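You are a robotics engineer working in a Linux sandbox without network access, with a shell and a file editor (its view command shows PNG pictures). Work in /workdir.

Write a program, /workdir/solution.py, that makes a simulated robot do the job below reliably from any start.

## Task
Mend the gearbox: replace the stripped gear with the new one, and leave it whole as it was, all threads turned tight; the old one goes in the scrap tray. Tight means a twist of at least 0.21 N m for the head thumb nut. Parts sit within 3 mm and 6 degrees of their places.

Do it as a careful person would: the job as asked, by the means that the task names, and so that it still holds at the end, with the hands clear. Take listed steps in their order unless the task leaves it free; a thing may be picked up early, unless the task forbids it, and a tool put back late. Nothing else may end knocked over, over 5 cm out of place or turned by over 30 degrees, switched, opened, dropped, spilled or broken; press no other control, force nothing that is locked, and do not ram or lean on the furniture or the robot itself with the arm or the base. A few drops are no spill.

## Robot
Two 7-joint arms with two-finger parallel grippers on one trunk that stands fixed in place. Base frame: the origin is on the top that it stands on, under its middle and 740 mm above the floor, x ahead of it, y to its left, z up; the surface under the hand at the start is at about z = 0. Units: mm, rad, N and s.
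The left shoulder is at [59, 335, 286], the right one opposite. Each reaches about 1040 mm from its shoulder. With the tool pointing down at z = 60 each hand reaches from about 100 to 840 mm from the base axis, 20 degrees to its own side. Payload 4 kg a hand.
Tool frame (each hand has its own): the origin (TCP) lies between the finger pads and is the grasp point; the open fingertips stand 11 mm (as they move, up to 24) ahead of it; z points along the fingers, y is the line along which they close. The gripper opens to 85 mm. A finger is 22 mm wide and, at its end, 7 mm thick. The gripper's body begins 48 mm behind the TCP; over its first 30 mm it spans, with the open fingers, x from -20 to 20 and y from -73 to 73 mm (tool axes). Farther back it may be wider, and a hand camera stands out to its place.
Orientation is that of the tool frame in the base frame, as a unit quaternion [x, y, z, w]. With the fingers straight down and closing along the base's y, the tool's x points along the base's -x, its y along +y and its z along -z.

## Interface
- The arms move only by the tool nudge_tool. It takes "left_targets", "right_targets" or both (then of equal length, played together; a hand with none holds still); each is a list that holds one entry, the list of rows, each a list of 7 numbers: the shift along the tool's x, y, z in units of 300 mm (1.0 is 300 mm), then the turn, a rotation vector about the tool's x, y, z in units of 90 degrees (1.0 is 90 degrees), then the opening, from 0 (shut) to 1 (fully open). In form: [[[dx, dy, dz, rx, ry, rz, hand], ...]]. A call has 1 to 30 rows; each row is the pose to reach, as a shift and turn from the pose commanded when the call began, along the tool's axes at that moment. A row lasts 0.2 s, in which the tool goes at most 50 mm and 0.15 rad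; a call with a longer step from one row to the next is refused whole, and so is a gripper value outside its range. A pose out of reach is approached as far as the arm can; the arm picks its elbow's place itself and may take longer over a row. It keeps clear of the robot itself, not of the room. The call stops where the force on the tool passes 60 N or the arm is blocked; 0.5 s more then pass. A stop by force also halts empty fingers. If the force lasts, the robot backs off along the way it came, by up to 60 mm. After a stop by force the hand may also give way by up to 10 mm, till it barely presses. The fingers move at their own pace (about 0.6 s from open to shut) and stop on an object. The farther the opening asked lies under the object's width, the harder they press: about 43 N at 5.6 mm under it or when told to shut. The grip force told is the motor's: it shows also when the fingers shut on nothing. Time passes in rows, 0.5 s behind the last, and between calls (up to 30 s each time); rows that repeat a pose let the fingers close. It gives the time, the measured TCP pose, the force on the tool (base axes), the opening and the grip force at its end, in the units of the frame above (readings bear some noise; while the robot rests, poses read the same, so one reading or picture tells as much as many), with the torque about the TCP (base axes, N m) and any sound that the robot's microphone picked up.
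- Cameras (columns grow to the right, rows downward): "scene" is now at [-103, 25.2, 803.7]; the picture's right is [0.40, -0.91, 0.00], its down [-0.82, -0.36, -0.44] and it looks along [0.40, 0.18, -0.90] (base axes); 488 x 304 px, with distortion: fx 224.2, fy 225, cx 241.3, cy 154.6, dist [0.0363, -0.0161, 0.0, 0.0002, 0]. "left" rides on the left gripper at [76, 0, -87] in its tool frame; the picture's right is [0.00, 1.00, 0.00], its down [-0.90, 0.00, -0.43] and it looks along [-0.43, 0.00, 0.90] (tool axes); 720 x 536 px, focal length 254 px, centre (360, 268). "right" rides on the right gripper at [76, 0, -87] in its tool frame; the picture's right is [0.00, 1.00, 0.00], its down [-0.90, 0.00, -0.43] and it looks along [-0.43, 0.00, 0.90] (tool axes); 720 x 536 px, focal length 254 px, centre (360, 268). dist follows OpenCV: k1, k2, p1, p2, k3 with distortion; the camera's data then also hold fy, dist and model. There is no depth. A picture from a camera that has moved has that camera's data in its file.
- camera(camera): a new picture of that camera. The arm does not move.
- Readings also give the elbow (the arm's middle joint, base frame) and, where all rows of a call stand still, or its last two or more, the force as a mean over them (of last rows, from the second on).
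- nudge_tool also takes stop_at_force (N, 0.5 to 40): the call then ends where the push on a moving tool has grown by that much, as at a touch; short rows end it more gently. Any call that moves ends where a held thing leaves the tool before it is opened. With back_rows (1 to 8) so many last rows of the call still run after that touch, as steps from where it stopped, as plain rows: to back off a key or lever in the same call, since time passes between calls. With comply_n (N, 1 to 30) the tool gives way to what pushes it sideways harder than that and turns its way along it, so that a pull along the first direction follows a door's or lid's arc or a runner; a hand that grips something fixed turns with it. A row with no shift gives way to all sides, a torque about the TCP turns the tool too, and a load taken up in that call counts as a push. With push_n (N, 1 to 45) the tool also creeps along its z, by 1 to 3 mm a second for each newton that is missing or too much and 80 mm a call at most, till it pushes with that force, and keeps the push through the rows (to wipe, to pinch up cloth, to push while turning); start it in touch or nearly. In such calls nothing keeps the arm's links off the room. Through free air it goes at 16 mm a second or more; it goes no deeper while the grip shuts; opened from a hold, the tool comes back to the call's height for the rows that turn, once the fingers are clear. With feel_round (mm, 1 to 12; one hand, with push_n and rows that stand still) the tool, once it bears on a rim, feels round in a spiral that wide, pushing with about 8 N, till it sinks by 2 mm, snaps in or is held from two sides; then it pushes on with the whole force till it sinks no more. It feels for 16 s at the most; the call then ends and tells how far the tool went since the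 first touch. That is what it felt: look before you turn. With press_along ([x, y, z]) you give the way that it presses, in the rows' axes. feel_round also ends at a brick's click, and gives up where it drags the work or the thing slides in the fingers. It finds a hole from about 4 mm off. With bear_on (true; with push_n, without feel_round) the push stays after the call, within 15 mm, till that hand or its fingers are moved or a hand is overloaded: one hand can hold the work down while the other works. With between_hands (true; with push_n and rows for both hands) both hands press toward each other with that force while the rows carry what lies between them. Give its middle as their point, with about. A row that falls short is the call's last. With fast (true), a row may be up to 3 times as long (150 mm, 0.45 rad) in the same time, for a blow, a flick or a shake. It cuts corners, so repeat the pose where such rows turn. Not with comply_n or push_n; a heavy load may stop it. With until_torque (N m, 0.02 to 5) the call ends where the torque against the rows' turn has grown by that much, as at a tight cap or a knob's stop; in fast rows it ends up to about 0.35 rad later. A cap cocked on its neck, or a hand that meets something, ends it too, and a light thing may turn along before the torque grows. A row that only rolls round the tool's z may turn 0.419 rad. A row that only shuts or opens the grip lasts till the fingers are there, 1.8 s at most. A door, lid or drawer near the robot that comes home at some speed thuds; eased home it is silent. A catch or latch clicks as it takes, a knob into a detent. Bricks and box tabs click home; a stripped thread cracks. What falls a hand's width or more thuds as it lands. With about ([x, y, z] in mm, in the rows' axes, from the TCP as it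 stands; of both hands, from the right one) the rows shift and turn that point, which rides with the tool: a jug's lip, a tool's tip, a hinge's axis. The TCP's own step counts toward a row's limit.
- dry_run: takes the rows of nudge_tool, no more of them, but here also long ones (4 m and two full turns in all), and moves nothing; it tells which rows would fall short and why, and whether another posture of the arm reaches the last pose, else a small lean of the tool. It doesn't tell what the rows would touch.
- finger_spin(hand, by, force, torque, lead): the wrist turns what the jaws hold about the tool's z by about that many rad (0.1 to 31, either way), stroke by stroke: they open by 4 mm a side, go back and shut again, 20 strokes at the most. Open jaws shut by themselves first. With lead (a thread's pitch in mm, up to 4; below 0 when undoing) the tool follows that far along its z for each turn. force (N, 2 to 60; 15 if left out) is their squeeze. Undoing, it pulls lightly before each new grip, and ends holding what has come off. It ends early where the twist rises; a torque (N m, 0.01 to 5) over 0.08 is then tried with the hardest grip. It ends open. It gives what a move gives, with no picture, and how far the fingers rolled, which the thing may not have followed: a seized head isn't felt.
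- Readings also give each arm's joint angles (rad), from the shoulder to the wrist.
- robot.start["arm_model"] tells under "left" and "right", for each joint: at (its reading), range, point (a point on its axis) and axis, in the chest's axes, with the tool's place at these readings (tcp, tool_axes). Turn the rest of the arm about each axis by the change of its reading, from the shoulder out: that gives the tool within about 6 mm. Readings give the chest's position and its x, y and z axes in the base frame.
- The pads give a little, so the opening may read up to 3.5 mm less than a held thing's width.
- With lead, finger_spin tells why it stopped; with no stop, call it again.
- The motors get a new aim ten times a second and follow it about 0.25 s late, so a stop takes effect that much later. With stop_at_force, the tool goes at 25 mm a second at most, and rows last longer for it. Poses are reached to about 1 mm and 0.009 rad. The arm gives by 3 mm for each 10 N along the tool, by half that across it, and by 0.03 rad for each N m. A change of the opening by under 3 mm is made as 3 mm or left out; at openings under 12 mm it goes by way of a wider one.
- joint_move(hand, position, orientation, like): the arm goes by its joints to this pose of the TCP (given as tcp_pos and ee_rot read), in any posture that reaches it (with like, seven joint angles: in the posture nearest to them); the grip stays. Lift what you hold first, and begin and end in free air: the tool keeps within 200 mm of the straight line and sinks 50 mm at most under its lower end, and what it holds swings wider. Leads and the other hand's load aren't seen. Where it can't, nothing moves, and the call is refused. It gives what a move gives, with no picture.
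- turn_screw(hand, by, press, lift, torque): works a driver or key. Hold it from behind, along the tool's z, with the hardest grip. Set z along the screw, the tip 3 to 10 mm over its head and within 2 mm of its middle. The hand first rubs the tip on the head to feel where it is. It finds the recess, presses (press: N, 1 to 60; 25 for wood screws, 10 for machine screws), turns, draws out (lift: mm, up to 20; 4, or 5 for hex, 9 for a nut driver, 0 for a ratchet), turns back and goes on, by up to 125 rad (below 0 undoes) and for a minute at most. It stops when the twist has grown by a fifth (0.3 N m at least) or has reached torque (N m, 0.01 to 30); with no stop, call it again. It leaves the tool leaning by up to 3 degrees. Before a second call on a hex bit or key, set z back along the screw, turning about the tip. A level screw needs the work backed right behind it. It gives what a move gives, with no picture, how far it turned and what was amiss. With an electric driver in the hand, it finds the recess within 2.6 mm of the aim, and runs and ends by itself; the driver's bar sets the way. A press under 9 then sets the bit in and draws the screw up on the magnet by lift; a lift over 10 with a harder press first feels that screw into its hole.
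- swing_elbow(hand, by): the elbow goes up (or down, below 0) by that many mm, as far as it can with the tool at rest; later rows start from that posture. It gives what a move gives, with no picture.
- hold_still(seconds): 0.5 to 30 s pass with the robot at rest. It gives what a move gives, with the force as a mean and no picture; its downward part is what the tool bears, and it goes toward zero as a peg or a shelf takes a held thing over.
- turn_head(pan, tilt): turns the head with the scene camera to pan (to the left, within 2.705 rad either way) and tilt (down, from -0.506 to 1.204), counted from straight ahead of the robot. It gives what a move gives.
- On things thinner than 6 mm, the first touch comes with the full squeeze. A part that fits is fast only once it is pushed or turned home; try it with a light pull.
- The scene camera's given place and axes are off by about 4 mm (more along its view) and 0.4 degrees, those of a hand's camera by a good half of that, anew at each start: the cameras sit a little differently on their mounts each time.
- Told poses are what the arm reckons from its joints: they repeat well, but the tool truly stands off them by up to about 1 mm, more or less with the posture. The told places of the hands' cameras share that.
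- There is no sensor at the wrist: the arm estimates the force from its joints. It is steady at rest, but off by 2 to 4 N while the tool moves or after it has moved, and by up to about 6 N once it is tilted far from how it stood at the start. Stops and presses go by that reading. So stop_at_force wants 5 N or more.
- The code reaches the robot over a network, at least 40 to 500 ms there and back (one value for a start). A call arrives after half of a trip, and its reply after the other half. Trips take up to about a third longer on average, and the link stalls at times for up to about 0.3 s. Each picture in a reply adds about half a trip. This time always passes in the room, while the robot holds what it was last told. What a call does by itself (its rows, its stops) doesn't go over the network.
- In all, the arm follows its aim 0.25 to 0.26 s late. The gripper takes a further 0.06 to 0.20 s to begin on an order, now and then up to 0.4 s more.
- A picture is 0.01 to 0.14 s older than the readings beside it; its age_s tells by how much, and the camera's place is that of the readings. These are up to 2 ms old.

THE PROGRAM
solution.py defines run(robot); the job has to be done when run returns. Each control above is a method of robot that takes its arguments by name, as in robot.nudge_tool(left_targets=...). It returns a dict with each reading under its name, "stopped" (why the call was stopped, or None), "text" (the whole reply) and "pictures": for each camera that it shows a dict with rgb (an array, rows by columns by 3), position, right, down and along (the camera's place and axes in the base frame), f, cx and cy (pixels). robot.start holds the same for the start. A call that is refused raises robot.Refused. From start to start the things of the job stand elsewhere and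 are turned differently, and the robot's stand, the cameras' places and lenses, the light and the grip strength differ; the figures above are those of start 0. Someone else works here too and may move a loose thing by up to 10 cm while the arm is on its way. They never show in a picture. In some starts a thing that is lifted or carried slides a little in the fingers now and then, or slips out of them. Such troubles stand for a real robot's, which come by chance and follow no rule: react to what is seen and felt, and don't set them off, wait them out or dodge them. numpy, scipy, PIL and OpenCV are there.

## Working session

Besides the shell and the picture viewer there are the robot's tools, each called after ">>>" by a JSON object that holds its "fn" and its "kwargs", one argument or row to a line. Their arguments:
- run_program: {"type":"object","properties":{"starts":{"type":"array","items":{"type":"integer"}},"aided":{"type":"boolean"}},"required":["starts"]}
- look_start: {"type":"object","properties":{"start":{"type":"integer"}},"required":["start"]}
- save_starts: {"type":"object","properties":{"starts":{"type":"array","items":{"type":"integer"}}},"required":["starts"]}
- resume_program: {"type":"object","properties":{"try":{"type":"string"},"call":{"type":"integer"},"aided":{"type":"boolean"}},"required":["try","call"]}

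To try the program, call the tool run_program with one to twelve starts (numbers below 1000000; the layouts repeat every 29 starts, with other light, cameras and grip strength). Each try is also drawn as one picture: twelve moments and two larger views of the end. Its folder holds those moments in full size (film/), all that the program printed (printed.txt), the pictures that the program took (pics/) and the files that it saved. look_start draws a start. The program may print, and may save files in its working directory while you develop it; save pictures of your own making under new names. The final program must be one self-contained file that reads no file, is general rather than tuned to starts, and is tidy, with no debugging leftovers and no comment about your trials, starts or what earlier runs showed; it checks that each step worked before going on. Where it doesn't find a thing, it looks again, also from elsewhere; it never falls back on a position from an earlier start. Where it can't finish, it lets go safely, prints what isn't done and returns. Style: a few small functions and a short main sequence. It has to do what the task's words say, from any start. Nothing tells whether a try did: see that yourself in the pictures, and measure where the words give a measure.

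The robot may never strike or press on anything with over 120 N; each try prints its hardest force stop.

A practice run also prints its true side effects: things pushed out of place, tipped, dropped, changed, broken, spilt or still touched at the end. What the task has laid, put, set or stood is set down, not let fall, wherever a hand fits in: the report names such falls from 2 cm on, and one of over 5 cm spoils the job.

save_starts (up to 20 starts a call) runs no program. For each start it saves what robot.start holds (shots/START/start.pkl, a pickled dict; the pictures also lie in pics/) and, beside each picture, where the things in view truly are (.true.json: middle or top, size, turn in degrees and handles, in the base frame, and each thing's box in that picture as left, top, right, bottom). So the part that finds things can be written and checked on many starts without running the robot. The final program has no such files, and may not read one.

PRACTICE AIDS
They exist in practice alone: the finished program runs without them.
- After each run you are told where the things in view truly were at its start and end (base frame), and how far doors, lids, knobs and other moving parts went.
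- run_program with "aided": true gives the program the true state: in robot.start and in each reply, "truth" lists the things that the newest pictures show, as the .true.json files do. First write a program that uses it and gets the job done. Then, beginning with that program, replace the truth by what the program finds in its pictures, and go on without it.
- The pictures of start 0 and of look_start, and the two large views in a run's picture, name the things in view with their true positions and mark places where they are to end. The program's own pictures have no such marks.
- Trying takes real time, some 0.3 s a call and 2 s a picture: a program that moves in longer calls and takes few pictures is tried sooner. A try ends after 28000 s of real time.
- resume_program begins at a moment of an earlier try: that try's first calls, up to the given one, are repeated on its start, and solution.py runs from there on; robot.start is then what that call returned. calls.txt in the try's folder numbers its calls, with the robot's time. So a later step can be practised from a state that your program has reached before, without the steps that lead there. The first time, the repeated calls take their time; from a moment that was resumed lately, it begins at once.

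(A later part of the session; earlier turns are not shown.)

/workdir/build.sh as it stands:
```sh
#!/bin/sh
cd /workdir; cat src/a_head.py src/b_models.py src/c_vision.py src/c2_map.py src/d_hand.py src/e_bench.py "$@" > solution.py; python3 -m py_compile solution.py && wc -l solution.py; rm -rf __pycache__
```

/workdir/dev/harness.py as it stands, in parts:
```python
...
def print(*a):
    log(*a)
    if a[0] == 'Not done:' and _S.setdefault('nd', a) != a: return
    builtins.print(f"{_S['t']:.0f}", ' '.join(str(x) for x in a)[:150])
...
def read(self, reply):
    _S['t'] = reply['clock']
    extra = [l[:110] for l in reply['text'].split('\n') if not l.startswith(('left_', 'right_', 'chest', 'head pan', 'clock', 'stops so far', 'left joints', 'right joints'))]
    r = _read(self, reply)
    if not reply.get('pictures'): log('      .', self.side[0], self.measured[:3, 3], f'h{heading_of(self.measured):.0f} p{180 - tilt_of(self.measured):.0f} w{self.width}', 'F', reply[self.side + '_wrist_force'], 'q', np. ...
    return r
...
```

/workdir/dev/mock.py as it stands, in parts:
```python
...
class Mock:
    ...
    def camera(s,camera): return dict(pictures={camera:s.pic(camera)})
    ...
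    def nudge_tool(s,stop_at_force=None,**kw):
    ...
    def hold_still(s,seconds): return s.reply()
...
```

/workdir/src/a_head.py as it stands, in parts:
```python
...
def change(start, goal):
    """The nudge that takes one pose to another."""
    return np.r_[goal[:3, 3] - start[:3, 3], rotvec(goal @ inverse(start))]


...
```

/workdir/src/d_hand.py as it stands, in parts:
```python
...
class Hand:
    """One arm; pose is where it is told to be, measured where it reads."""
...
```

```bash
cd /workdir; grep -l -i "slipped\|left the tool" runs/*/verbose.txt runs/*/printed.txt 2>/dev/null; for f in $(grep -l "slipped" runs/02*/verbose.txt runs/019*/verbose.txt 2>/dev/null); do echo == $f; grep -B4 -A14 "slipped" $f | cut -c1-210 | head -24; done; ls runs | wc -l
```

```text
runs/015_start37/verbose.txt
runs/015_start39/verbose.txt
runs/021_start29/verbose.txt
runs/022_start29/verbose.txt
runs/015_start37/printed.txt
runs/015_start39/printed.txt
runs/021_start29/printed.txt
runs/022_start29/printed.txt
== runs/021_start29/verbose.txt
 289.6       . l [ 246.  -157.1  115.8] h90 p30 w29.9 F [-2.4, -2.6, -0.2] q [ 0.8  0.6 -0.4  2.  -0.5  0.1  1. ] 
 292.5       . l [ 206.2 -197.9   73.3] h90 p30 w29.9 F [-1.2, -1.1, 1.2] q [ 1.   0.7 -0.3  2.  -0.5 -0.   0.9] 
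 292.5 LOWER rotor head
 294.9       . l [ 206.4 -199.8   51.9] h90 p30 w0.0 F [-2.2, -2.5, 3.8] q [ 0.9  0.7 -0.4  2.  -0.5 -0.1  0.9] ['stopped in row 9 (left hand): the force on the tool changed by as much as was asked; the command
 294.9 Setback: the rotor head slipped out of the fingers
 294.9 LET_GO
 296.0       . l [ 206.3 -198.3   50.7] h90 p30 w16.1 F [-2.4, -2.3, 0.9] q [ 1.   0.7 -0.3  2.  -0.5 -0.1  0.9] 
 298.6       . l [ 207.5 -199.3  299.7] h90 p30 w16.1 F [-3.1, -2.9, 0.8] q [ 1.2  0.3  0.   1.7 -0.3  0.7  0.6] 
 303.8       . l [289.5 200.2 330.3] h70 p28 w16.1 F [-1.4, -3.2, 0.8] q [ 0.1 -0.   0.1  1.9 -0.4  1.4  2. ] 
 303.8 LAY_ASIDE rotor head
 303.8 TAKE rotor head
 303.8 SEARCH rotor head
 309.0       . l [236.3 -59.2 220. ] h83 p29 w16.1 F [-3.1, -1.2, 1.1] q [ 0.7  0.2 -0.2  2.1 -0.6  0.6  1.3] 
 311.5       . l [ 207.1 -207.   220.7] h90 p30 w16.1 F [-2.9, -2.1, 1.9] q [ 1.1  0.4 -0.1  1.8 -0.3  0.5  0.6] 
 311.5     settle [-0.4  0.3 -0.2 -0.   0.1 -0. ] err [ 0.2 -0.3  0.3 -0.1 -0.  -0.1]
 311.5     track #10 1.00 [ 206.9 -223.6    0. ] y-92.9 t0
 311.5     track #10 0.74 [ 226.5 -224.3   15. ] y-92.7 t90
 311.5     track #10 1.00 [ 206.7 -223.5   30. ] y-92.7 t180
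 311.5    see rotor head True [ 206.9 -223.6    0. ] y-92.9 t0 true [207.0, -223.0, 15.0] -93.0 tilt 0 ERR [-0.1 -0.6  0. ] 0.1
== runs/022_start29/verbose.txt
 430.8       . l [314.6 -83.7  96.8] h90 p30 w43.1 F [-2.1, -2.3, 1.7] q [ 0.4  0.6 -0.6  2.1 -0.4  0.1  1.2] 
 433.1       . l [315.1 -83.6  67.3] h90 p30 w43.1 F [-2.9, -2.6, 1.2] q [ 0.4  0.7 -0.6  2.1 -0.4  0.   1.2] 
 434.2       . l [315.2 -83.6  67.5] h90 p30 w27.9 F [-2.2, -2.0, 1.8] q [ 0.4  0.7 -0.6  2.1 -0.4  0.   1.2] 
 436.5       . l [315.6 -83.5  93.2] h90 p30 w9.9 F [-3.8, -2.0, 1.6] q [ 0.4  0.6 -0.6  2.1 -0.4  0.1  1.1] ['stopped in row 8 (left hand): the held thing left the tool; the commanded pose is now the measured 
 436.5 Setback: the stripped gear slipped out of the fingers
 436.5 LET_GO
 437.6       . l [315.6 -83.5  93.2] h90 p30 w25.5 F [-4.1, -1.9, 1.7] q [ 0.4  0.6 -0.6  2.1 -0.4  0.1  1.1] 
 440.3       . l [316.  -83.5 300.9] h90 p30 w25.5 F [-2.2, -2.1, 0.9] q [ 0.4  0.2 -0.5  1.8 -0.3  0.8  0.9] 
 444.4       . l [290.2 199.8 330.2] h70 p28 w25.5 F [-3.8, -2.4, 1.9] q [-0.1 -0.  -0.   1.9 -0.5  1.4  2.1] 
 444.4 SCRAP stripped gear
 444.4 TAKE stripped gear
 444.4 SEARCH stripped gear
 449.3       . l [314.8 -89.9 220.4] h90 p30 w25.5 F [-3.0, -1.9, 2.9] q [ 0.6  0.3 -0.3  1.9 -0.5  0.5  1.1] 
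 449.3     settle [-0.6  0.  -0.2 -0.1  0.   0.1] err [-1.2  0.1  0.1 -0.1  0.2  0. ]
 449.3     track #19 0.92 [314.7 -90.2  33.8] y-89.8 t0
 449.3     track #19 0.17 [309.  -87.4  30. ] y-89.8 t0
 449.3     track #19 0.17 [367.3 -87.5  65. ] y85.2 t180
 449.3    see stripped gear True [315.1 -90.1  32. ] y-89.8 t0 true [315.0, -90.0, 44.0] -89.0 tilt 0 ERR [ 0.1 -0.1 -0.5] -0.0
 451.9       . l [314.8 -89.7 220.3] h90 p30 w44.9 F [-3.2, -1.7, 2.8] q [ 0.6  0.3 -0.3  1.9 -0.5  0.5  1.1] 
67
```

```bash
cd /workdir; cat > dev/inject.py <<'EOF'

# ---- fault injection: lets the part go in a few of the carries
_follow = Hand.follow
N_DROPS = 3
def follow(self, path, **options):
    if 'rng' not in _S:
        _S['rng'] = np.random.default_rng(int(abs(sum(self.robot.start['left_tcp_pos'])) * 10) + int(self.robot.start['pictures']['scene']['rgb'].sum()) % 1000)
        _S['plan'] = set(_S['rng'].choice(12, N_DROPS, replace=False).tolist()); _S['carry'] = -1
    if self.held and self.opening == 0 and not options and len(path) > 8 and sys._getframe(1).f_code.co_name == 'travel':
        _S['carry'] += 1
        if _S['carry'] in _S['plan']:
            moving = [k for k in range(1, len(path) - 1) if np.abs(change(path[k - 1], path[k])[:3]).max() > 2]
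            k = int(_S['rng'].choice(moving)); part = self.held; w = self.width
            first = max(0, k - 6)
            if first: _follow(self, path[:first])
            rows = self.rows(path[first:k + 2]); r = rows['left_targets'][0]
            for row in r[k - 1 - first:]: row[6] = (w + 12) / 85
            self.read(self.robot.nudge_tool(**rows)); self.pose = self.measured
            at = (path[k] @ self.offset)[:3, 3]
            self.robot.hold_still(seconds=2)
            out = None
            for cam in ('scene', 'left', 'right'):
                self.robot.camera(camera=cam)
                out = out or next((t for t in _S['truth'] if t['name'].endswith(part.name) and 'centre' in t), None)
            print('DROP', part.name, 'from', at - _S['bench'].gearbox.pose[:3, 3], '->', out and (np.array(out['centre']) - _S['bench'].gearbox.pose[:3, 3], out['tilt']))
            self.width = w
            _follow(self, [self.pose])
            return _follow(self, path[k + 2:] or [self.pose])
    return _follow(self, path, **options)
Hand.follow = follow
EOF
./build.sh dev/harness.py dev/inject.py; cat dev/mock.py | head -80; python3 dev/mock.py | tail -3
```

```text
1099 solution.py
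"""Kinematic stand-in for smoke tests only."""
import sys,os,pickle,numpy as np,cv2
from scipy.spatial.transform import Rotation
S={}; exec(compile(open('/workdir/solution.py').read(),'solution.py','exec'),S) if (os.makedirs('/tmp/mock',exist_ok=True) or os.chdir('/tmp/mock') or 1) else 0
shift,turn,apply,inverse,placed,tilt_of,apart=(S[k] for k in 'shift turn apply inverse placed tilt_of apart'.split())
RGB=dict(background=(150,150,150),red=(190,25,20),green=(70,170,90),blue=(10,40,140),brass=(210,165,55),tan=(205,185,150),black=(18,18,20),steel=(165,167,170),hole=(40,40,40))
CAM=np.eye(4); CAM[:3]=np.array([[0,1,0],[-0.902,0,-0.4317],[-0.4317,0,0.902],[76,0,-87]]).T
class Refused(Exception): pass
class Mock:
    Refused=Refused
    def __init__(s,events=()):
        s.T=dict(left=shift(420,190,330)@S['tool'](0),right=shift(420,-190,380)@S['tool'](0)); s.w=dict(left=85.,right=85.); s.t=0; s.held={}; s.spins=0; s.events=list(events)
        s.M=shift(315,-90)@turn(z=-90); s.tray=shift(265,282)@turn(z=20)
        s.P=[S['make_gear']('stripped gear','tan'),*S['make_stack'](),S['make_gear']('new gear','green')]
        for p in s.P: p.pose=s.M@shift(z=p.seat)
        s.P[-1].pose=shift(200,80); s.P[5].seat=136
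        s.start=s.reply(); s.start['pictures']={k:s.pic(k) for k in s.T}; s.start['arm_model']={k:dict(point=[[60,y,-128],[59,y,0]]) for k,y in(('left',330),('right',-330))}
    def reply(s,text='',stopped=None):
        r=dict(text=text,stopped=stopped,clock=s.t,pictures={})
        for k,T in s.T.items():
            r.update({k+'_tcp_pos':T[:3,3].round(1).tolist(),k+'_ee_rot':Rotation.from_matrix(T[:3,:3]).as_quat().tolist(),k+'_gripper_width':s.w[k],k+'_wrist_force':[0,0,0],k+'_joint angles':[0]*6+[np.radians(S['wrap'](110-S['heading_of'](T)))]})
        return r
    def pic(s,k):
        C=s.T[k]@CAM; im=np.full((1072,1440,3),215,np.uint8); sol=placed(S['FRAME'],s.M)+placed(S['TRAY_WALLS'],s.tray)+[S['box']('black',100,200,0,1,shift(520,0)),S['box']('brass',100,100,0,20,shift(320,-470))]
        for p in s.P: sol+=[(c,v) for c,v in placed(p.shape,p.pose) if np.ptp(v[:,2])>0.01 or v[0,2]>apply(p.pose,S['cloud'](p.shape))[:,2].mean()]
        for c,v in sorted(sol,key=lambda x:round(x[1][:,2].max(),2))+placed(S['jaws'](s.w[k]),s.T[k]):
            q=apply(inverse(C),v)
            if q[:,2].max()>1: S['fill'](im,(q[:,:2]/np.maximum(q[:,2:],1)*254.2+[360,268])*2-0.5,RGB[c])
        return dict(rgb=cv2.resize(im,(720,536),interpolation=cv2.INTER_AREA),right=C[:3,0],down=C[:3,1],along=C[:3,2],position=C[:3,3],f=254.2,cx=360.,cy=268.)
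    def camera(s,camera): return dict(pictures={camera:s.pic(camera)})
    def floor(s,p): return p.seat if apart(p.pose,s.M)<1.6 else 142 if apart(p.pose,s.M)<10 else 4 if apart(p.pose,s.tray)<30 else 0
    def low(s,p): return min(v[:,2].min() for c,v in placed(p.shape,p.pose))
    def setw(s,k,w):
        if k in s.held:
            if w<s.w[k]+1: return
            p,_=s.held.pop(k)
            if not any(q is p for q,_ in s.held.values()):
                if s.low(p)-s.floor(p)>6: print('MOCK: dropped',p.name,s.low(p))
                if tilt_of(p.pose)<20: p.pose=shift(*p.pose[:2,3],s.floor(p))@turn(z=S['yaw_of'](p.pose))
        elif w<s.w[k]:
            tip=s.T[k][:3,3]; c=[]
            for p in s.P:
                q=apply(inverse(s.T[k]),np.concatenate([v for c_,v in placed(p.shape,p.pose)]+[apply(p.pose,S['cloud'](p.shape,2))])); q=q[(abs(q[:,0])<11)&(q[:,2]<S['tip_ahead'](p.width))&(q[:,2]>-15)&(abs(q[:,1])<s.w[k]/2+1)]
                if len(q)>5: c.append((p.pose[2,3],p,np.ptp(q[:,1])))
            if c:
                _,p,ww=max(c,key=lambda x:x[0]); ww=p.width if abs((inverse(p.pose)@s.T[k])[2,2])>0.5 and (inverse(p.pose)@s.T[k])[2,2]<0 else ww
                if w<ww: s.held[k]=p,inverse(s.T[k])@p.pose; s.w[k]=ww; return
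        s.w[k]=w
    def nudge_tool(s,stop_at_force=None,**kw):
        k='left' if 'left_targets' in kw else 'right'; rows=kw[k+'_targets'][0]; T0=s.T[k]; assert 1<=len(rows)<=30; last=T0
        for r in rows:
            T=T0@shift(*np.array(r[:3])*300)@turn(*np.array(r[3:6])*90); d=S['change'](last,T); last=T; s.t+=0.2
            if np.linalg.norm(d[:3])>50 or np.linalg.norm(d[3:])>8.59 or not 0<=r[6]<=1: raise AssertionError(('row',d,r))
            s.T[k]=T; s.setw(k,r[6]*85)
            if k in s.held:
                p,o=s.held[k]; p.pose=T@o; g=s.floor(p)-s.low(p)
                if g>0 and d[2]<0 and stop_at_force: s.T[k]=shift(z=g)@T; p.pose=s.T[k]@o; return s.reply('changed by as much','force')
                for e in s.events:
                    if e[0]==p.name and e[1](p,s):
                        s.events.remove(e); del s.held[k]; s.w[k]=0; p.pose=e[2](p,s); print('MOCK: slip',p.name); return s.reply('left the tool','the held thing left the tool')
        s.t+=0.5; return s.reply()
    def dry_run(s,**kw): return dict(text='every row is in reach')
    def hold_still(s,seconds): return s.reply()
    def joint_move(s,hand,position,orientation,like=None):
        s.T[hand]=shift(*position)@turn(*Rotation.from_quat(orientation).as_rotvec(degrees=True))
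        if hand in s.held: s.held[hand][0].pose=s.T[hand]@s.held[hand][1]
        return s.reply()
    def finger_spin(s,hand,by,force,lead,torque=None):
        s.spins+=1; n=s.P[5]; dz=shift(z=-2*np.sign(by)); s.T[hand]=dz@s.T[hand]; n.pose=dz@n.pose
        if s.spins%3: return s.reply('fingers rolled: 15.7')|{'fingers rolled':15.7}
        if by<0: s.setw(hand,0)
        return s.reply('fingers rolled: 6.5\n'+('it has come off its thread and is still held' if by<0 else 'rose to the torque'))|{'fingers rolled':6.5}
def drop(name,way=None,d=130):
    return name,lambda p,s:apart(p.pose,s.M)>d,lambda p,s:shift(200,-250)@turn(z=40)@(np.eye(4) if way is None else p.tumbles[way])
if __name__=='__main__':
    m=Mock(eval(sys.argv[1]) if len(sys.argv)>1 else ()); S['run'](m)
    print('t',round(m.t),[(p.name[:6],S['change'](m.M@shift(z=p.seat),p.pose).round(0).tolist()) for p in m.P])
KeyError: 'scene'

t 0 [('stripp', [0.0, 0.0, 0.0, 0.0, 0.0, 0.0]), ('bearin', [0.0, 0.0, 0.0, 0.0, 0.0, 0.0]), ('shaft ', [0.0, 0.0, 0.0, 0.0, 0.0, 0.0]), ('swash ', [0.0, 0.0, 0.0, 0.0, 0.0, 0.0]), ('rotor ', [0.0, 0.0, 0.0, 0.0, 0.0, 0.0]), ('thumb ', [0.0, 0.0, -6.0, 0.0, 0.0, 0.0]), ('new ge', [-115.0, 170.0, -32.0, 0.0, 0.0, 90.0])]
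```

```bash
cd /workdir; sed -i "s/self.robot.start\['pictures'\]\['scene'\]/self.robot.start['pictures']['left']/" dev/inject.py; sed -i "s/def camera(s,camera): return dict(pictures={camera:s.pic(camera)})/def camera(s,camera): return dict(pictures={camera:s.pic(camera.replace('scene','left'))})/" dev/mock.py; ./build.sh dev/harness.py dev/inject.py; python3 dev/mock.py | tail -12
```

```text
1099 solution.py
MOCK: dropped rotor head 105.9119773764492
48 DROP rotor head from [-63.6 -76.3  85.6] -> None
49 Setback: the rotor head slipped out of the fingers
68 Setback: no pose of the hand is clear and in reach
69 Setback: no pose of the hand is clear and in reach
71 Setback: no pose of the hand is clear and in reach
72 Setback: no pose of the hand is clear and in reach
74 Setback: no pose of the hand is clear and in reach
75 Not done: lay aside rotor head
t 75 [('stripp', [0.0, 0.0, 0.0, 0.0, 0.0, 0.0]), ('bearin', [0.0, 0.0, 0.0, 0.0, 0.0, 0.0]), ('shaft ', [0.0, 0.0, 0.0, 0.0, 0.0, 0.0]), ('swash ', [0.0, 0.0, 0.0, 0.0, 0.0, 0.0]), ('rotor ', [-43.0, -56.0, -100.0, 0.0, 0.0, 0.0]), ('thumb ', [-50.0, -150.0, -136.0, 0.0, 0.0, 0.0]), ('new ge', [-115.0, 170.0, -32.0, 0.0, 0.0, 90.0])]
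```

>>> {"fn": "run_program", "kwargs": {
  "starts": [58,59,60,61,62,63,64,65,66,67,68,69],
  "aided": true
}}

```text
start 58: the program ran to its end; ended at 952 s after 307 calls; force stops 0; side effects: none; picture: runs/025_start58/film.png
truly, at the start (base frame, mm): new gear middle [142.0, -9.0, 12.0], turned 178.0 degrees; bearing block middle [315.0, -90.0, 62.0], turned -90.0 degrees; swash plate middle [310.0, -90.0, 91.0], turned -90.0 degrees; rotor head middle [315.0, -90.0, 115.0], turned -90.0 degrees; head thumb nut middle [315.0, -90.0, 136.0], turned -90.0 degrees; stripped gear middle [315.0, -90.0, 44.0], turned -90.0 degrees; scrap tray top [265.0, 282.0, 4.0], turned 164.0 degrees; blue tool box lid middle [623.0, -445.0, 270.0], turned to -0.0 degrees (shut 0.0, open 100.0); leaflet middle [548.0, -24.0, 133.0], turned -90.0 degrees; blue tool box middle [631.0, -448.0, 115.0], turned 65.0 degrees; folded orange t-shirt middle [320.0, -473.0, 31.0], turned -89.0 degrees; scrap tray middle [265.0, 282.0, 13.0], turned 164.0 degrees; folded orange t-shirt middle [328.0, -468.0, 10.0], turned -91.0 degrees
truly, at the end (base frame, mm): new gear middle [315.0, -91.0, 44.0], turned -93.0 degrees; bearing block middle [315.0, -90.0, 62.0], turned -90.0 degrees; swash plate middle [317.0, -95.0, 91.0], turned 31.0 degrees; rotor head middle [315.0, -90.0, 115.0], turned -90.0 degrees; head thumb nut middle [315.0, -90.0, 136.0], turned 59.0 degrees; stripped gear middle [269.0, 283.0, 16.0], turned -134.0 degrees; scrap tray top [265.0, 282.0, 4.0], turned 164.0 degrees; scrap tray middle [265.0, 282.0, 13.0], turned 164.0 degrees; blue tool box lid middle [623.0, -445.0, 270.0], turned to -0.0 degrees (shut 0.0, open 100.0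); folded orange t-shirt middle [320.0, -473.0, 31.0], turned -89.0 degrees; leaflet middle [548.0, -24.0, 133.0], turned -90.0 degrees; folded orange t-shirt middle [328.0, -468.0, 10.0], turned -91.0 degrees; blue tool box middle [631.0, -448.0, 115.0], turned 65.0 degrees
truly, parts that move: blue tool box lid turns from 0 (shut) to 100 (open) degrees: -0 at the start, -0 to -0 on the way, -0 at the end
369 DROP bearing block from [-40.6 -27.1 150. ] -> (array([-103.8,  -23.4,    6. ]), 0)
374 Setback: the bearing block slipped out of the fingers
497 DROP bearing block from [-195.2  -89.4   40.5] -> (array([-194.8,  -89.4,    6. ]), 0)
501 Setback: the bearing block slipped out of the fingers
580 DROP swash plate from [ 10.3 -70.   88.7] -> (array([  10.2, -110.4,   11. ]), 6)
585 Setback: the swash plate slipped out of the fingers
613 Setback: the fingers missed the swash plate
645 Setback: the fingers missed the swash plate
952 The gearbox is mended.

start 59: the program ran to its end; ended at 992 s after 374 calls; force stops 0; side effects: none; picture: runs/025_start59/film.png
truly, at the start (base frame, mm): new gear middle [116.0, 78.0, 12.0], turned -72.0 degrees; bearing block middle [265.0, -140.0, 62.0], turned -90.0 degrees; swash plate middle [260.0, -140.0, 91.0], turned -90.0 degrees; rotor head middle [265.0, -140.0, 115.0], turned -90.0 degrees; head thumb nut middle [265.0, -140.0, 136.0], turned -90.0 degrees; stripped gear middle [265.0, -140.0, 44.0], turned -90.0 degrees; scrap tray top [221.0, 270.0, 4.0], turned -95.0 degrees; leaflet middle [503.0, -84.0, 133.0], turned -82.0 degrees; scrap tray middle [221.0, 270.0, 13.0], turned -95.0 degrees
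truly, at the end (base frame, mm): new gear middle [183.0, -123.0, 22.0], turned 23.0 degrees; bearing block middle [94.0, -147.0, 6.0], turned -150.0 degrees; shaft collar middle [215.0, -350.0, 7.0], turned -90.0 degrees; swash plate middle [138.0, -218.0, 9.0], turned -90.0 degrees; rotor head middle [298.0, -303.0, 15.0], turned -89.0 degrees; head thumb nut middle [215.0, -290.0, 7.0], turned 90.0 degrees; stripped gear middle [222.0, 271.0, 16.0], turned -150.0 degrees; scrap tray top [221.0, 270.0, 4.0], turned -95.0 degrees; blue tool box lid middle [573.0, -495.0, 270.0], turned to -0.0 degrees (shut 0.0, open 100.0); scrap tray middle [221.0, 270.0, 13.0], turned -95.0 degrees; folded orange t-shirt middle [270.0, -523.0, 31.0], turned -89.0 degrees; blue tool box middle [581.0, -498.0, 115.0], turned 65.0 degrees; folded orange t-shirt middle [278.0, -518.0, 10.0], turned -91.0 degrees; leaflet middle [504.0, -84.0, 133.0], turned -82.0 degrees
truly, parts that move: blue tool box lid turns from 0 (shut) to 100 (open) degrees: -0 at the start, -0 to -0 on the way, -0 at the end
303 DROP rotor head from [ 17.1 -80.7 138. ] -> (array([ 118. , -169.6,   15. ]), 90)
309 Setback: the rotor head slipped out of the fingers
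492 DROP new gear from [-73.   11.8 129.4] -> (array([-81. ,  17.4,  22. ]), 3)
497 Setback: the new gear slipped out of the fingers
586 Setback: the new gear does not stay in view
684 Setback: the new gear does not stay in view
782 Setback: the new gear does not stay in view
879 Setback: the new gear does not stay in view
976 Setback: the new gear does not stay in view
992 Not done: fit new gear

start 60: the program ran to its end; ended at 557 s after 196 calls; force stops 0; side effects: none; picture: runs/025_start60/film.png
truly, at the start (base frame, mm): new gear middle [193.0, 65.0, 12.0], turned 178.0 degrees; bearing block middle [315.0, -90.0, 62.0], turned -90.0 degrees; swash plate middle [310.0, -90.0, 91.0], turned -90.0 degrees; rotor head middle [315.0, -90.0, 115.0], turned -90.0 degrees; head thumb nut middle [315.0, -90.0, 136.0], turned -90.0 degrees; stripped gear middle [315.0, -90.0, 44.0], turned -90.0 degrees; scrap tray top [253.0, 325.0, 4.0], turned -127.0 degrees; blue tool box lid middle [623.0, -445.0, 270.0], turned to -0.0 degrees (shut 0.0, open 100.0); leaflet middle [516.0, 22.0, 133.0], turned -77.0 degrees; blue tool box middle [631.0, -448.0, 115.0], turned 65.0 degrees; scrap tray middle [253.0, 325.0, 13.0], turned -127.0 degrees
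truly, at the end (base frame, mm): new gear middle [315.0, -89.0, 44.0], turned -98.0 degrees; bearing block middle [315.0, -89.0, 62.0], turned -90.0 degrees; shaft collar middle [263.0, -97.0, 18.0], turned -33.0 degrees; swash plate middle [333.0, -276.0, 9.0], turned -90.0 degrees; rotor head middle [205.0, -204.0, 15.0], turned -90.0 degrees; head thumb nut middle [266.0, -240.0, 7.0], turned 86.0 degrees; stripped gear middle [250.0, 324.0, 16.0], turned -135.0 degrees; scrap tray top [253.0, 325.0, 4.0], turned -127.0 degrees; blue tool box lid middle [623.0, -445.0, 270.0], turned to -0.0 degrees (shut 0.0, open 100.0); scrap tray middle [253.0, 325.0, 13.0], turned -127.0 degrees; leaflet middle [516.0, 22.0, 133.0], turned -77.0 degrees; folded orange t-shirt middle [320.0, -473.0, 31.0], turned -89.0 degrees; folded orange t-shirt middle [328.0, -468.0, 10.0], turned -91.0 degrees; blue tool box middle [631.0, -448.0, 115.0], turned 65.0 degrees
truly, parts that move: blue tool box lid turns from 0 (shut) to 100 (open) degrees: -0 at the start, -0 to -0 on the way, -0 at the end
452 DROP bearing block from [-193.9  -89.1   40.1] -> (array([-193.7,  -89.5,    6. ]), 0)
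458 Setback: the bearing block slipped out of the fingers
515 DROP shaft collar from [ -5.2 -38.1 139.2] -> (array([-52.7,  -7.5,  18. ]), 90)
520 Setback: the shaft collar slipped out of the fingers
538 Setback: no pose of the hand is clear and in reach
545 Setback: no pose of the hand is clear and in reach
548 Setback: no pose of the hand is clear and in reach
550 Setback: no pose of the hand is clear and in reach
554 Setback: no pose of the hand is clear and in reach
556 Not done: fit shaft collar

start 61: the program ran to its end; ended at 660 s after 278 calls; force stops 0; side effects: none; picture: runs/025_start61/film.png
truly, at the start (base frame, mm): new gear middle [166.0, -13.0, 12.0], turned 51.0 degrees; bearing block middle [315.0, -90.0, 62.0], turned -90.0 degrees; swash plate middle [310.0, -90.0, 91.0], turned -90.0 degrees; rotor head middle [315.0, -90.0, 115.0], turned -90.0 degrees; head thumb nut middle [315.0, -90.0, 136.0], turned -90.0 degrees; stripped gear middle [315.0, -90.0, 44.0], turned -90.0 degrees; scrap tray top [219.0, 324.0, 4.0], turned -64.0 degrees; leaflet middle [512.0, -36.0, 133.0], turned -84.0 degrees; blue tool box lid middle [623.0, -445.0, 270.0], turned to -0.0 degrees (shut 0.0, open 100.0); blue tool box middle [631.0, -448.0, 115.0], turned 65.0 degrees; scrap tray middle [219.0, 324.0, 13.0], turned -64.0 degrees; folded orange t-shirt middle [320.0, -473.0, 31.0], turned -89.0 degrees
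truly, at the end (base frame, mm): new gear middle [166.0, -13.0, 12.0], turned 51.0 degrees; bearing block middle [315.0, -90.0, 62.0], turned -90.0 degrees; shaft collar middle [315.0, -90.0, 75.0], turned -90.0 degrees; swash plate middle [278.0, -214.0, 15.0], turned -170.0 degrees; rotor head middle [205.0, -205.0, 15.0], turned -90.0 degrees; head thumb nut middle [262.0, -247.0, 7.0], turned 125.0 degrees; stripped gear middle [315.0, -90.0, 44.0], turned -90.0 degrees; scrap tray top [219.0, 324.0, 4.0], turned -64.0 degrees; blue tool box lid middle [623.0, -445.0, 270.0], turned to -0.0 degrees (shut 0.0, open 100.0); scrap tray middle [219.0, 324.0, 13.0], turned -64.0 degrees; folded orange t-shirt middle [320.0, -473.0, 31.0], turned -89.0 degrees; leaflet middle [512.0, -36.0, 133.0], turned -84.0 degrees; folded orange t-shirt middle [328.0, -468.0, 10.0], turned -91.0 degrees; blue tool box middle [631.0, -448.0, 115.0], turned 65.0 degrees
truly, parts that move: blue tool box lid turns from 0 (shut) to 100 (open) degrees: -0 at the start, -0 to -0 on the way, -0 at the end
275 DROP thumb nut from [ -42.2 -129.7   59.8] -> (array([ -45.5, -130.3,    7. ]), 0)
279 Setback: the thumb nut slipped out of the fingers
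355 DROP swash plate from [  5.4 -36.6 150.1] -> (array([ -45.5, -119.3,   16. ]), 22)
359 Setback: the swash plate slipped out of the fingers
425 Setback: the swash plate does not stay in view
494 Setback: the swash plate does not stay in view
549 Setback: the fingers missed the swash plate
615 Setback: the swash plate does not stay in view
651 Setback: the fingers missed the swash plate
660 Not done: lay aside swash plate

start 62: the program ran to its end; ended at 346 s after 77 calls; force stops 0; side effects: none; picture: runs/025_start62/film.png
truly, at the start (base frame, mm): new gear middle [167.0, 193.0, 12.0], turned 156.0 degrees; bearing block middle [315.0, -90.0, 62.0], turned -90.0 degrees; swash plate middle [310.0, -90.0, 91.0], turned -90.0 degrees; rotor head middle [315.0, -90.0, 115.0], turned -90.0 degrees; head thumb nut middle [315.0, -90.0, 136.0], turned -90.0 degrees; stripped gear middle [315.0, -90.0, 44.0], turned -90.0 degrees; scrap tray top [315.0, 352.0, 4.0], turned -87.0 degrees; leaflet middle [527.0, 138.0, 133.0], turned -86.0 degrees; blue tool box lid middle [623.0, -445.0, 270.0], turned to -0.0 degrees (shut 0.0, open 100.0); scrap tray middle [315.0, 352.0, 13.0], turned -87.0 degrees
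truly, at the end (base frame, mm): new gear middle [167.0, 193.0, 12.0], turned 156.0 degrees; bearing block middle [315.0, -90.0, 62.0], turned -90.0 degrees; swash plate middle [310.0, -91.0, 91.0], turned -84.0 degrees; rotor head middle [47.0, -94.0, 15.0], turned -100.0 degrees; head thumb nut middle [265.0, -239.0, 7.0], turned 87.0 degrees; stripped gear middle [315.0, -90.0, 44.0], turned -90.0 degrees; scrap tray top [315.0, 352.0, 4.0], turned -87.0 degrees; blue tool box lid middle [623.0, -445.0, 270.0], turned to -0.0 degrees (shut 0.0, open 100.0); leaflet middle [527.0, 138.0, 133.0], turned -86.0 degrees; scrap tray middle [315.0, 352.0, 13.0], turned -87.0 degrees; folded orange t-shirt middle [320.0, -473.0, 31.0], turned -89.0 degrees; folded orange t-shirt middle [328.0, -468.0, 10.0], turned -91.0 degrees; blue tool box middle [631.0, -448.0, 115.0], turned 65.0 degrees
truly, parts that move: blue tool box lid turns from 0 (shut) to 100 (open) degrees: -0 at the start, -0 to -0 on the way, -0 at the end
290 DROP rotor head from [-24.6 -33.9 150. ] -> (array([-267.6,   -4.2,   15. ]), 180)
294 Setback: the rotor head slipped out of the fingers
323 Setback: no pose of the hand is clear and in reach
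334 Setback: no pose of the hand is clear and in reach
337 Setback: no pose of the hand is clear and in reach
340 Setback: no pose of the hand is clear and in reach
343 Setback: no pose of the hand is clear and in reach
346 Not done: lay aside rotor head

start 63: the program ran to its end; ended at 934 s after 276 calls; force stops 0; side effects: none; picture: runs/025_start63/film.png
truly, at the start (base frame, mm): new gear middle [158.0, 120.0, 12.0], turned -50.0 degrees; bearing block middle [265.0, -90.0, 62.0], turned -90.0 degrees; swash plate middle [260.0, -90.0, 91.0], turned -90.0 degrees; rotor head middle [265.0, -90.0, 115.0], turned -90.0 degrees; head thumb nut middle [265.0, -90.0, 136.0], turned -90.0 degrees; stripped gear middle [265.0, -90.0, 44.0], turned -90.0 degrees; scrap tray top [241.0, 279.0, 4.0], turned -95.0 degrees; tail rotor middle [570.0, 124.0, 541.0], turned to -0.0 degrees (shut 0.0, open 360.0); leaflet middle [492.0, -9.0, 133.0], turned -91.0 degrees; scrap tray middle [241.0, 279.0, 13.0], turned -95.0 degrees; blue tool box lid middle [573.0, -445.0, 270.0], turned to -0.0 degrees (shut 0.0, open 100.0)
truly, at the end (base frame, mm): new gear middle [265.0, -90.0, 44.0], turned 58.0 degrees; bearing block middle [266.0, -90.0, 62.0], turned -90.0 degrees; swash plate middle [268.0, -85.0, 91.0], turned 150.0 degrees; rotor head middle [265.0, -90.0, 115.0], turned -90.0 degrees; head thumb nut middle [265.0, -90.0, 136.0], turned 62.0 degrees; stripped gear middle [242.0, 281.0, 16.0], turned -135.0 degrees; scrap tray top [241.0, 279.0, 4.0], turned -95.0 degrees; blue tool box lid middle [573.0, -445.0, 270.0], turned to -0.0 degrees (shut 0.0, open 100.0); scrap tray middle [241.0, 279.0, 13.0], turned -95.0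 degrees; tail rotor middle [570.0, 124.0, 541.0], turned to -0.0 degrees (shut 0.0, open 360.0); leaflet middle [492.0, -9.0, 133.0], turned -91.0 degrees; folded orange t-shirt middle [270.0, -473.0, 31.0], turned -89.0 degrees; blue tool box middle [581.0, -448.0, 115.0], turned 65.0 degrees; folded orange t-shirt middle [278.0, -468.0, 10.0], turned -91.0 degrees
truly, parts that move: tail rotor turns from 0 (shut) to 360 (open) degrees: -0 at the start, -0 to -0 on the way, -0 at the end; blue tool box lid turns from 0 (shut) to 100 (open) degrees: -0 at the start, -0 to -0 on the way, -0 at the end
310 DROP rotor head from [  32.2 -152.7   52. ] -> (array([  31.6, -143.7,   15. ]), 0)
316 Setback: the rotor head slipped out of the fingers
377 DROP swash plate from [-23.7 -33.3 150. ] -> (array([-149.4,  -66.7,    9. ]), 0)
383 Setback: the swash plate slipped out of the fingers
596 DROP shaft collar from [ -27.1 -129.5   54. ] -> (array([   0.6, -159.7,    7. ]), 180)
601 Setback: the shaft collar slipped out of the fingers
934 The gearbox is mended.

start 64: the program ran to its end; ended at 640 s after 256 calls; force stops 0; side effects: none; picture: runs/025_start64/film.png
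truly, at the start (base frame, mm): new gear middle [172.0, 34.0, 12.0], turned -131.0 degrees; bearing block middle [315.0, -140.0, 62.0], turned -90.0 degrees; swash plate middle [310.0, -140.0, 91.0], turned -90.0 degrees; rotor head middle [315.0, -140.0, 115.0], turned -90.0 degrees; head thumb nut middle [315.0, -140.0, 136.0], turned -90.0 degrees; stripped gear middle [315.0, -140.0, 44.0], turned -90.0 degrees; scrap tray top [288.0, 285.0, 4.0], turned -73.0 degrees; tail rotor middle [620.0, 75.0, 541.0], turned to -0.0 degrees (shut 0.0, open 360.0); leaflet middle [556.0, -64.0, 133.0], turned -81.0 degrees; blue tool box lid middle [623.0, -495.0, 270.0], turned to -0.0 degrees (shut 0.0, open 100.0); blue tool box middle [631.0, -498.0, 115.0], turned 65.0 degrees; scrap tray middle [288.0, 285.0, 13.0], turned -73.0 degrees
truly, at the end (base frame, mm): new gear middle [315.0, -140.0, 44.0], turned -25.0 degrees; bearing block middle [315.0, -140.0, 62.0], turned -90.0 degrees; swash plate middle [310.0, -140.0, 91.0], turned -90.0 degrees; rotor head middle [169.0, -313.0, 15.0], turned -91.0 degrees; head thumb nut middle [265.0, -291.0, 7.0], turned 89.0 degrees; stripped gear middle [289.0, 285.0, 16.0], turned -134.0 degrees; scrap tray top [288.0, 285.0, 4.0], turned -73.0 degrees; scrap tray middle [288.0, 285.0, 13.0], turned -73.0 degrees; blue tool box lid middle [623.0, -495.0, 270.0], turned to -0.0 degrees (shut 0.0, open 100.0); folded orange t-shirt middle [320.0, -523.0, 31.0], turned -89.0 degrees; tail rotor middle [620.0, 75.0, 541.0], turned to -0.0 degrees (shut 0.0, open 360.0); folded orange t-shirt middle [329.0, -518.0, 10.0], turned -91.0 degrees; blue tool box middle [631.0, -498.0, 115.0], turned 65.0 degrees; leaflet middle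 [556.0, -64.0, 133.0], turned -81.0 degrees
truly, parts that move: tail rotor turns from 0 (shut) to 360 (open) degrees: -0 at the start, -0 to -0 on the way, -0 at the end; blue tool box lid turns from 0 (shut) to 100 (open) degrees: -0 at the start, -0 to -0 on the way, -0 at the end
285 DROP rotor head from [ -7.8 -11.  150. ] -> (array([ -0.4,   0.4, 115. ]), 0)
289 Setback: the rotor head slipped out of the fingers
321 DROP rotor head from [-64.  -75.   85.6] -> (array([-86.4, -59.6,  15. ]), 0)
326 Setback: the rotor head slipped out of the fingers
490 DROP new gear from [-97.6  46.   53.6] -> (array([-112.4,   60.4,   12. ]), 0)
494 Setback: the new gear slipped out of the fingers
618 Setback: no pose of the hand is clear and in reach
627 Setback: no pose of the hand is clear and in reach
630 Setback: no pose of the hand is clear and in reach
633 Setback: no pose of the hand is clear and in reach
635 Setback: no pose of the hand is clear and in reach
638 Setback: no pose of the hand is clear and in reach
640 Not done: fit rotor head

start 65: the program ran to its end; ended at 569 s after 179 calls; force stops 0; side effects: none; picture: runs/025_start65/film.png
truly, at the start (base frame, mm): new gear middle [195.0, 69.0, 12.0], turned -61.0 degrees; bearing block middle [265.0, -140.0, 62.0], turned -90.0 degrees; swash plate middle [260.0, -140.0, 91.0], turned -90.0 degrees; rotor head middle [265.0, -140.0, 115.0], turned -90.0 degrees; head thumb nut middle [265.0, -140.0, 136.0], turned -90.0 degrees; stripped gear middle [265.0, -140.0, 44.0], turned -90.0 degrees; scrap tray top [248.0, 261.0, 4.0], turned -95.0 degrees; tail rotor middle [570.0, 75.0, 541.0], turned to -0.0 degrees (shut 0.0, open 360.0); leaflet middle [535.0, -75.0, 133.0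], turned -86.0 degrees; blue tool box lid middle [573.0, -495.0, 270.0], turned to -0.0 degrees (shut 0.0, open 100.0); blue tool box middle [581.0, -498.0, 115.0], turned 65.0 degrees; scrap tray middle [248.0, 261.0, 13.0], turned -95.0 degrees
truly, at the end (base frame, mm): new gear middle [265.0, -140.0, 44.0], turned 29.0 degrees; bearing block middle [137.0, -167.0, 6.0], turned -144.0 degrees; shaft collar middle [214.0, -350.0, 7.0], turned -90.0 degrees; swash plate middle [139.0, -219.0, 9.0], turned -90.0 degrees; rotor head middle [298.0, -302.0, 15.0], turned -90.0 degrees; head thumb nut middle [215.0, -291.0, 7.0], turned 90.0 degrees; stripped gear middle [252.0, 262.0, 16.0], turned -119.0 degrees; scrap tray top [248.0, 261.0, 4.0], turned -95.0 degrees; blue tool box lid middle [573.0, -495.0, 270.0], turned to -0.0 degrees (shut 0.0, open 100.0); scrap tray middle [248.0, 261.0, 13.0], turned -95.0 degrees; tail rotor middle [570.0, 75.0, 541.0], turned to -0.0 degrees (shut 0.0, open 360.0); folded orange t-shirt middle [270.0, -523.0, 31.0], turned -89.0 degrees; blue tool box middle [581.0, -498.0, 115.0], turned 65.0 degrees; folded orange t-shirt middle [279.0, -518.0, 10.0], turned -91.0 degrees; leaflet middle [535.0, -75.0, 133.0], turned -86.0 degrees
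truly, parts that move: tail rotor turns from 0 (shut) to 360 (open) degrees: -0 at the start, -0 to -0 on the way, -0 at the end; blue tool box lid turns from 0 (shut) to 100 (open) degrees: -0 at the start, -0 to -0 on the way, -0 at the end
427 DROP stripped gear from [ 13.9 273.5  40. ] -> (array([ 15.8, 276.2,  12. ]), 0)
433 Setback: the stripped gear slipped out of the fingers
521 DROP bearing block from [-116.5  -26.1   72.6] -> (array([-128.2,  -26.8,    6. ]), 0)
528 Setback: the bearing block slipped out of the fingers
543 Setback: no pose of the hand is clear and in reach
554 Setback: no pose of the hand is clear and in reach
558 Setback: no pose of the hand is clear and in reach
562 Setback: no pose of the hand is clear and in reach
565 Setback: no pose of the hand is clear and in reach
569 Not done: fit bearing block

start 66: the program ran to its end; ended at 442 s after 136 calls; force stops 0; side effects: none; picture: runs/025_start66/film.png
truly, at the start (base frame, mm): new gear middle [234.0, 67.0, 12.0], turned 27.0 degrees; bearing block middle [265.0, -140.0, 62.0], turned -90.0 degrees; swash plate middle [260.0, -140.0, 91.0], turned -90.0 degrees; rotor head middle [265.0, -140.0, 115.0], turned -90.0 degrees; head thumb nut middle [265.0, -140.0, 136.0], turned -90.0 degrees; stripped gear middle [265.0, -140.0, 44.0], turned -90.0 degrees; scrap tray top [257.0, 293.0, 4.0], turned -110.0 degrees; leaflet middle [544.0, -91.0, 133.0], turned -96.0 degrees; blue tool box lid middle [573.0, -495.0, 270.0], turned to -0.0 degrees (shut 0.0, open 100.0); scrap tray middle [257.0, 293.0, 13.0], turned -110.0 degrees; blue tool box middle [581.0, -498.0, 115.0], turned 65.0 degrees
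truly, at the end (base frame, mm): new gear middle [234.0, 67.0, 12.0], turned 27.0 degrees; bearing block middle [265.0, -140.0, 62.0], turned -90.0 degrees; shaft collar middle [277.0, -264.0, 7.0], turned -136.0 degrees; swash plate middle [138.0, -219.0, 9.0], turned -90.0 degrees; rotor head middle [298.0, -303.0, 15.0], turned -90.0 degrees; head thumb nut middle [216.0, -291.0, 7.0], turned 88.0 degrees; stripped gear middle [265.0, -140.0, 44.0], turned -90.0 degrees; scrap tray top [257.0, 293.0, 4.0], turned -110.0 degrees; blue tool box lid middle [573.0, -495.0, 270.0], turned to -0.0 degrees (shut 0.0, open 100.0); scrap tray middle [257.0, 293.0, 13.0], turned -110.0 degrees; folded orange t-shirt middle [270.0, -523.0, 31.0], turned -89.0 degrees; blue tool box middle [581.0, -498.0, 115.0], turned 65.0 degrees; folded orange t-shirt middle [279.0, -518.0, 10.0], turned -91.0 degrees
truly, parts that move: blue tool box lid turns from 0 (shut) to 100 (open) degrees: -0 at the start, -0 to -0 on the way, -0 at the end
292 DROP rotor head from [  22.6 -105.4  104.3] -> (array([ 41.8, -97.7,  15. ]), 90)
296 Setback: the rotor head slipped out of the fingers
389 DROP shaft collar from [ -29.8 -136.4   40. ] -> (array([  11.8, -123.7,    7. ]), 180)
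393 Setback: the shaft collar slipped out of the fingers
424 Setback: no pose of the hand is clear and in reach
431 Setback: no pose of the hand is clear and in reach
434 Setback: no pose of the hand is clear and in reach
436 Setback: no pose of the hand is clear and in reach
439 Setback: no pose of the hand is clear and in reach
442 Not done: lay aside shaft collar

start 67: the program ran to its end; ended at 867 s after 274 calls; force stops 0; side effects: none; picture: runs/025_start67/film.png
truly, at the start (base frame, mm): new gear middle [237.0, 63.0, 12.0], turned 94.0 degrees; bearing block middle [265.0, -140.0, 62.0], turned -90.0 degrees; swash plate middle [260.0, -140.0, 91.0], turned -90.0 degrees; rotor head middle [265.0, -140.0, 115.0], turned -90.0 degrees; head thumb nut middle [265.0, -140.0, 136.0], turned -90.0 degrees; stripped gear middle [265.0, -140.0, 44.0], turned -90.0 degrees; scrap tray top [288.0, 229.0, 4.0], turned 29.0 degrees; blue tool box lid middle [573.0, -495.0, 270.0], turned to -0.0 degrees (shut 0.0, open 100.0); blue tool box middle [581.0, -498.0, 115.0], turned 65.0 degrees; leaflet middle [517.0, 24.0, 133.0], turned -87.0 degrees; scrap tray middle [288.0, 229.0, 13.0], turned 29.0 degrees
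truly, at the end (base frame, mm): new gear middle [265.0, -140.0, 44.0], turned 169.0 degrees; bearing block middle [265.0, -140.0, 62.0], turned -90.0 degrees; swash plate middle [261.0, -140.0, 91.0], turned -90.0 degrees; rotor head middle [265.0, -140.0, 115.0], turned -90.0 degrees; head thumb nut middle [265.0, -140.0, 136.0], turned 61.0 degrees; stripped gear middle [286.0, 226.0, 16.0], turned -127.0 degrees; scrap tray top [288.0, 229.0, 4.0], turned 29.0 degrees; blue tool box lid middle [573.0, -495.0, 270.0], turned to -0.0 degrees (shut 0.0, open 100.0); scrap tray middle [288.0, 229.0, 13.0], turned 29.0 degrees; tail rotor middle [570.0, 75.0, 541.0], turned to -0.0 degrees (shut 0.0, open 360.0); leaflet middle [517.0, 24.0, 133.0], turned -87.0 degrees; folded orange t-shirt middle [270.0, -523.0, 31.0], turned -89.0 degrees; blue tool box middle [581.0, -498.0, 115.0], turned 65.0 degrees; folded orange t-shirt middle [279.0, -518.0, 10.0], turned -91.0 degrees
truly, parts that move: blue tool box lid turns from 0 (shut) to 100 (open) degrees: -0 at the start, -0 to -0 on the way, -0 at the end; tail rotor turns from 0 (shut) to 360 (open) degrees: -0 at the start, -0 to -0 on the way, -0 at the end
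294 DROP rotor head from [ 17.2 -80.9 138. ] -> (array([123.9, -90.1,  15. ]), 0)
299 Setback: the rotor head slipped out of the fingers
437 DROP stripped gear from [  5.7  10.2 150. ] -> (array([-0.1, -0.1, 44. ]), 0)
442 Setback: the stripped gear slipped out of the fingers
478 DROP stripped gear from [ 34.2 228.5  40. ] -> (array([ 34.9, 184.9,  17. ]), 7)
482 Setback: the stripped gear slipped out of the fingers
867 The gearbox is mended.

start 68: the program ran to its end; ended at 500 s after 162 calls; force stops 0; side effects: rotor gear old was dropped, not set down; picture: runs/025_start68/film.png
truly, at the start (base frame, mm): new gear middle [245.0, 86.0, 12.0], turned 96.0 degrees; bearing block middle [315.0, -90.0, 62.0], turned -90.0 degrees; swash plate middle [310.0, -90.0, 91.0], turned -90.0 degrees; rotor head middle [315.0, -90.0, 115.0], turned -90.0 degrees; head thumb nut middle [315.0, -90.0, 136.0], turned -90.0 degrees; stripped gear middle [315.0, -90.0, 44.0], turned -90.0 degrees; scrap tray top [299.0, 307.0, 4.0], turned 41.0 degrees; tail rotor middle [620.0, 124.0, 541.0], turned to -0.0 degrees (shut 0.0, open 360.0); leaflet middle [530.0, -13.0, 133.0], turned -84.0 degrees; scrap tray middle [299.0, 307.0, 13.0], turned 41.0 degrees; blue tool box lid middle [623.0, -445.0, 270.0], turned to -0.0 degrees (shut 0.0, open 100.0)
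truly, at the end (base frame, mm): new gear middle [245.0, 86.0, 12.0], turned 96.0 degrees; bearing block middle [119.0, -179.0, 6.0], turned -121.0 degrees; shaft collar middle [277.0, -300.0, 7.0], turned -89.0 degrees; swash plate middle [350.0, -245.0, 9.0], turned 9.0 degrees; rotor head middle [204.0, -204.0, 15.0], turned -90.0 degrees; head thumb nut middle [264.0, -241.0, 7.0], turned 90.0 degrees; stripped gear middle [395.0, -51.0, 16.0], turned -107.0 degrees; scrap tray top [299.0, 307.0, 4.0], turned 41.0 degrees; blue tool box lid middle [623.0, -445.0, 270.0], turned to -0.0 degrees (shut 0.0, open 100.0); scrap tray middle [299.0, 307.0, 13.0], turned 41.0 degrees; tail rotor middle [620.0, 124.0, 541.0], turned to -0.0 degrees (shut 0.0, open 360.0); folded orange t-shirt middle [320.0, -473.0, 31.0], turned -89.0 degrees; leaflet middle [531.0, -13.0, 133.0], turned -84.0 degrees; folded orange t-shirt middle [328.0, -468.0, 10.0], turned -91.0 degrees; blue tool box middle [631.0, -448.0, 115.0], turned 65.0 degrees
truly, parts that move: tail rotor turns from 0 (shut) to 360 (open) degrees: -0 at the start, -0 to -0 on the way, -0 at the end; blue tool box lid turns from 0 (shut) to 100 (open) degrees: -0 at the start, -0 to -0 on the way, -0 at the end
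329 DROP swash plate from [  6.9 -49.6 150. ] -> (array([  32.5, -129.8,    9. ]), 0)
333 Setback: the swash plate slipped out of the fingers
407 Setback: the bearing block slipped out of the fingers
468 DROP stripped gear from [ 25.8  69.  150. ] -> (array([80.5, 39.2, 16. ]), 158)
472 Setback: the stripped gear slipped out of the fingers
482 Setback: no pose of the hand is clear and in reach
489 Setback: no pose of the hand is clear and in reach
492 Setback: no pose of the hand is clear and in reach
495 Setback: no pose of the hand is clear and in reach
498 Setback: no pose of the hand is clear and in reach
500 Not done: scrap stripped gear

start 69: the program ran to its end; ended at 409 s after 113 calls; force stops 0; side effects: none; picture: runs/025_start69/film.png
truly, at the start (base frame, mm): new gear middle [216.0, 14.0, 12.0], turned 74.0 degrees; bearing block middle [315.0, -140.0, 62.0], turned -90.0 degrees; swash plate middle [310.0, -140.0, 91.0], turned -90.0 degrees; rotor head middle [315.0, -140.0, 115.0], turned -90.0 degrees; head thumb nut middle [315.0, -140.0, 136.0], turned -90.0 degrees; stripped gear middle [315.0, -140.0, 44.0], turned -90.0 degrees; scrap tray top [326.0, 263.0, 4.0], turned -81.0 degrees; tail rotor middle [620.0, 74.0, 541.0], turned to -0.0 degrees (shut 0.0, open 360.0); leaflet middle [568.0, -105.0, 133.0], turned -94.0 degrees; blue tool box lid middle [623.0, -495.0, 270.0], turned to -0.0 degrees (shut 0.0, open 100.0); scrap tray middle [326.0, 263.0, 13.0], turned -81.0 degrees
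truly, at the end (base frame, mm): new gear middle [216.0, 14.0, 12.0], turned 74.0 degrees; bearing block middle [315.0, -140.0, 62.0], turned -90.0 degrees; shaft collar middle [315.0, -140.0, 75.0], turned -90.0 degrees; swash plate middle [409.0, 11.0, 9.0], turned -114.0 degrees; rotor head middle [204.0, -255.0, 15.0], turned -90.0 degrees; head thumb nut middle [264.0, -290.0, 7.0], turned 135.0 degrees; stripped gear middle [315.0, -140.0, 44.0], turned -90.0 degrees; scrap tray top [326.0, 263.0, 4.0], turned -81.0 degrees; scrap tray middle [326.0, 263.0, 13.0], turned -81.0 degrees; blue tool box lid middle [623.0, -495.0, 270.0], turned to -0.0 degrees (shut 0.0, open 100.0); folded orange t-shirt middle [320.0, -523.0, 31.0], turned -89.0 degrees; tail rotor middle [620.0, 74.0, 541.0], turned to -0.0 degrees (shut 0.0, open 360.0); folded orange t-shirt middle [328.0, -518.0, 10.0], turned -91.0 degrees; blue tool box middle [631.0, -498.0, 115.0], turned 65.0 degrees
truly, parts that move: tail rotor turns from 0 (shut) to 360 (open) degrees: -0 at the start, -0 to -0 on the way, -0 at the end; blue tool box lid turns from 0 (shut) to 100 (open) degrees: -0 at the start, -0 to -0 on the way, -0 at the end
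270 DROP thumb nut from [ -43.4 -124.5   59.9] -> (array([ -50.1, -138.4,    7. ]), 0)
275 Setback: the thumb nut slipped out of the fingers
354 DROP swash plate from [  7.3 -54.6 129.4] -> (array([ 93.9, 151.6,   9. ]), 180)
359 Setback: the swash plate slipped out of the fingers
389 Setback: no pose of the hand is clear and in reach
396 Setback: no pose of the hand is clear and in reach
399 Setback: no pose of the hand is clear and in reach
402 Setback: no pose of the hand is clear and in reach
405 Setback: no pose of the hand is clear and in reach
409 Not done: lay aside swash plate
```

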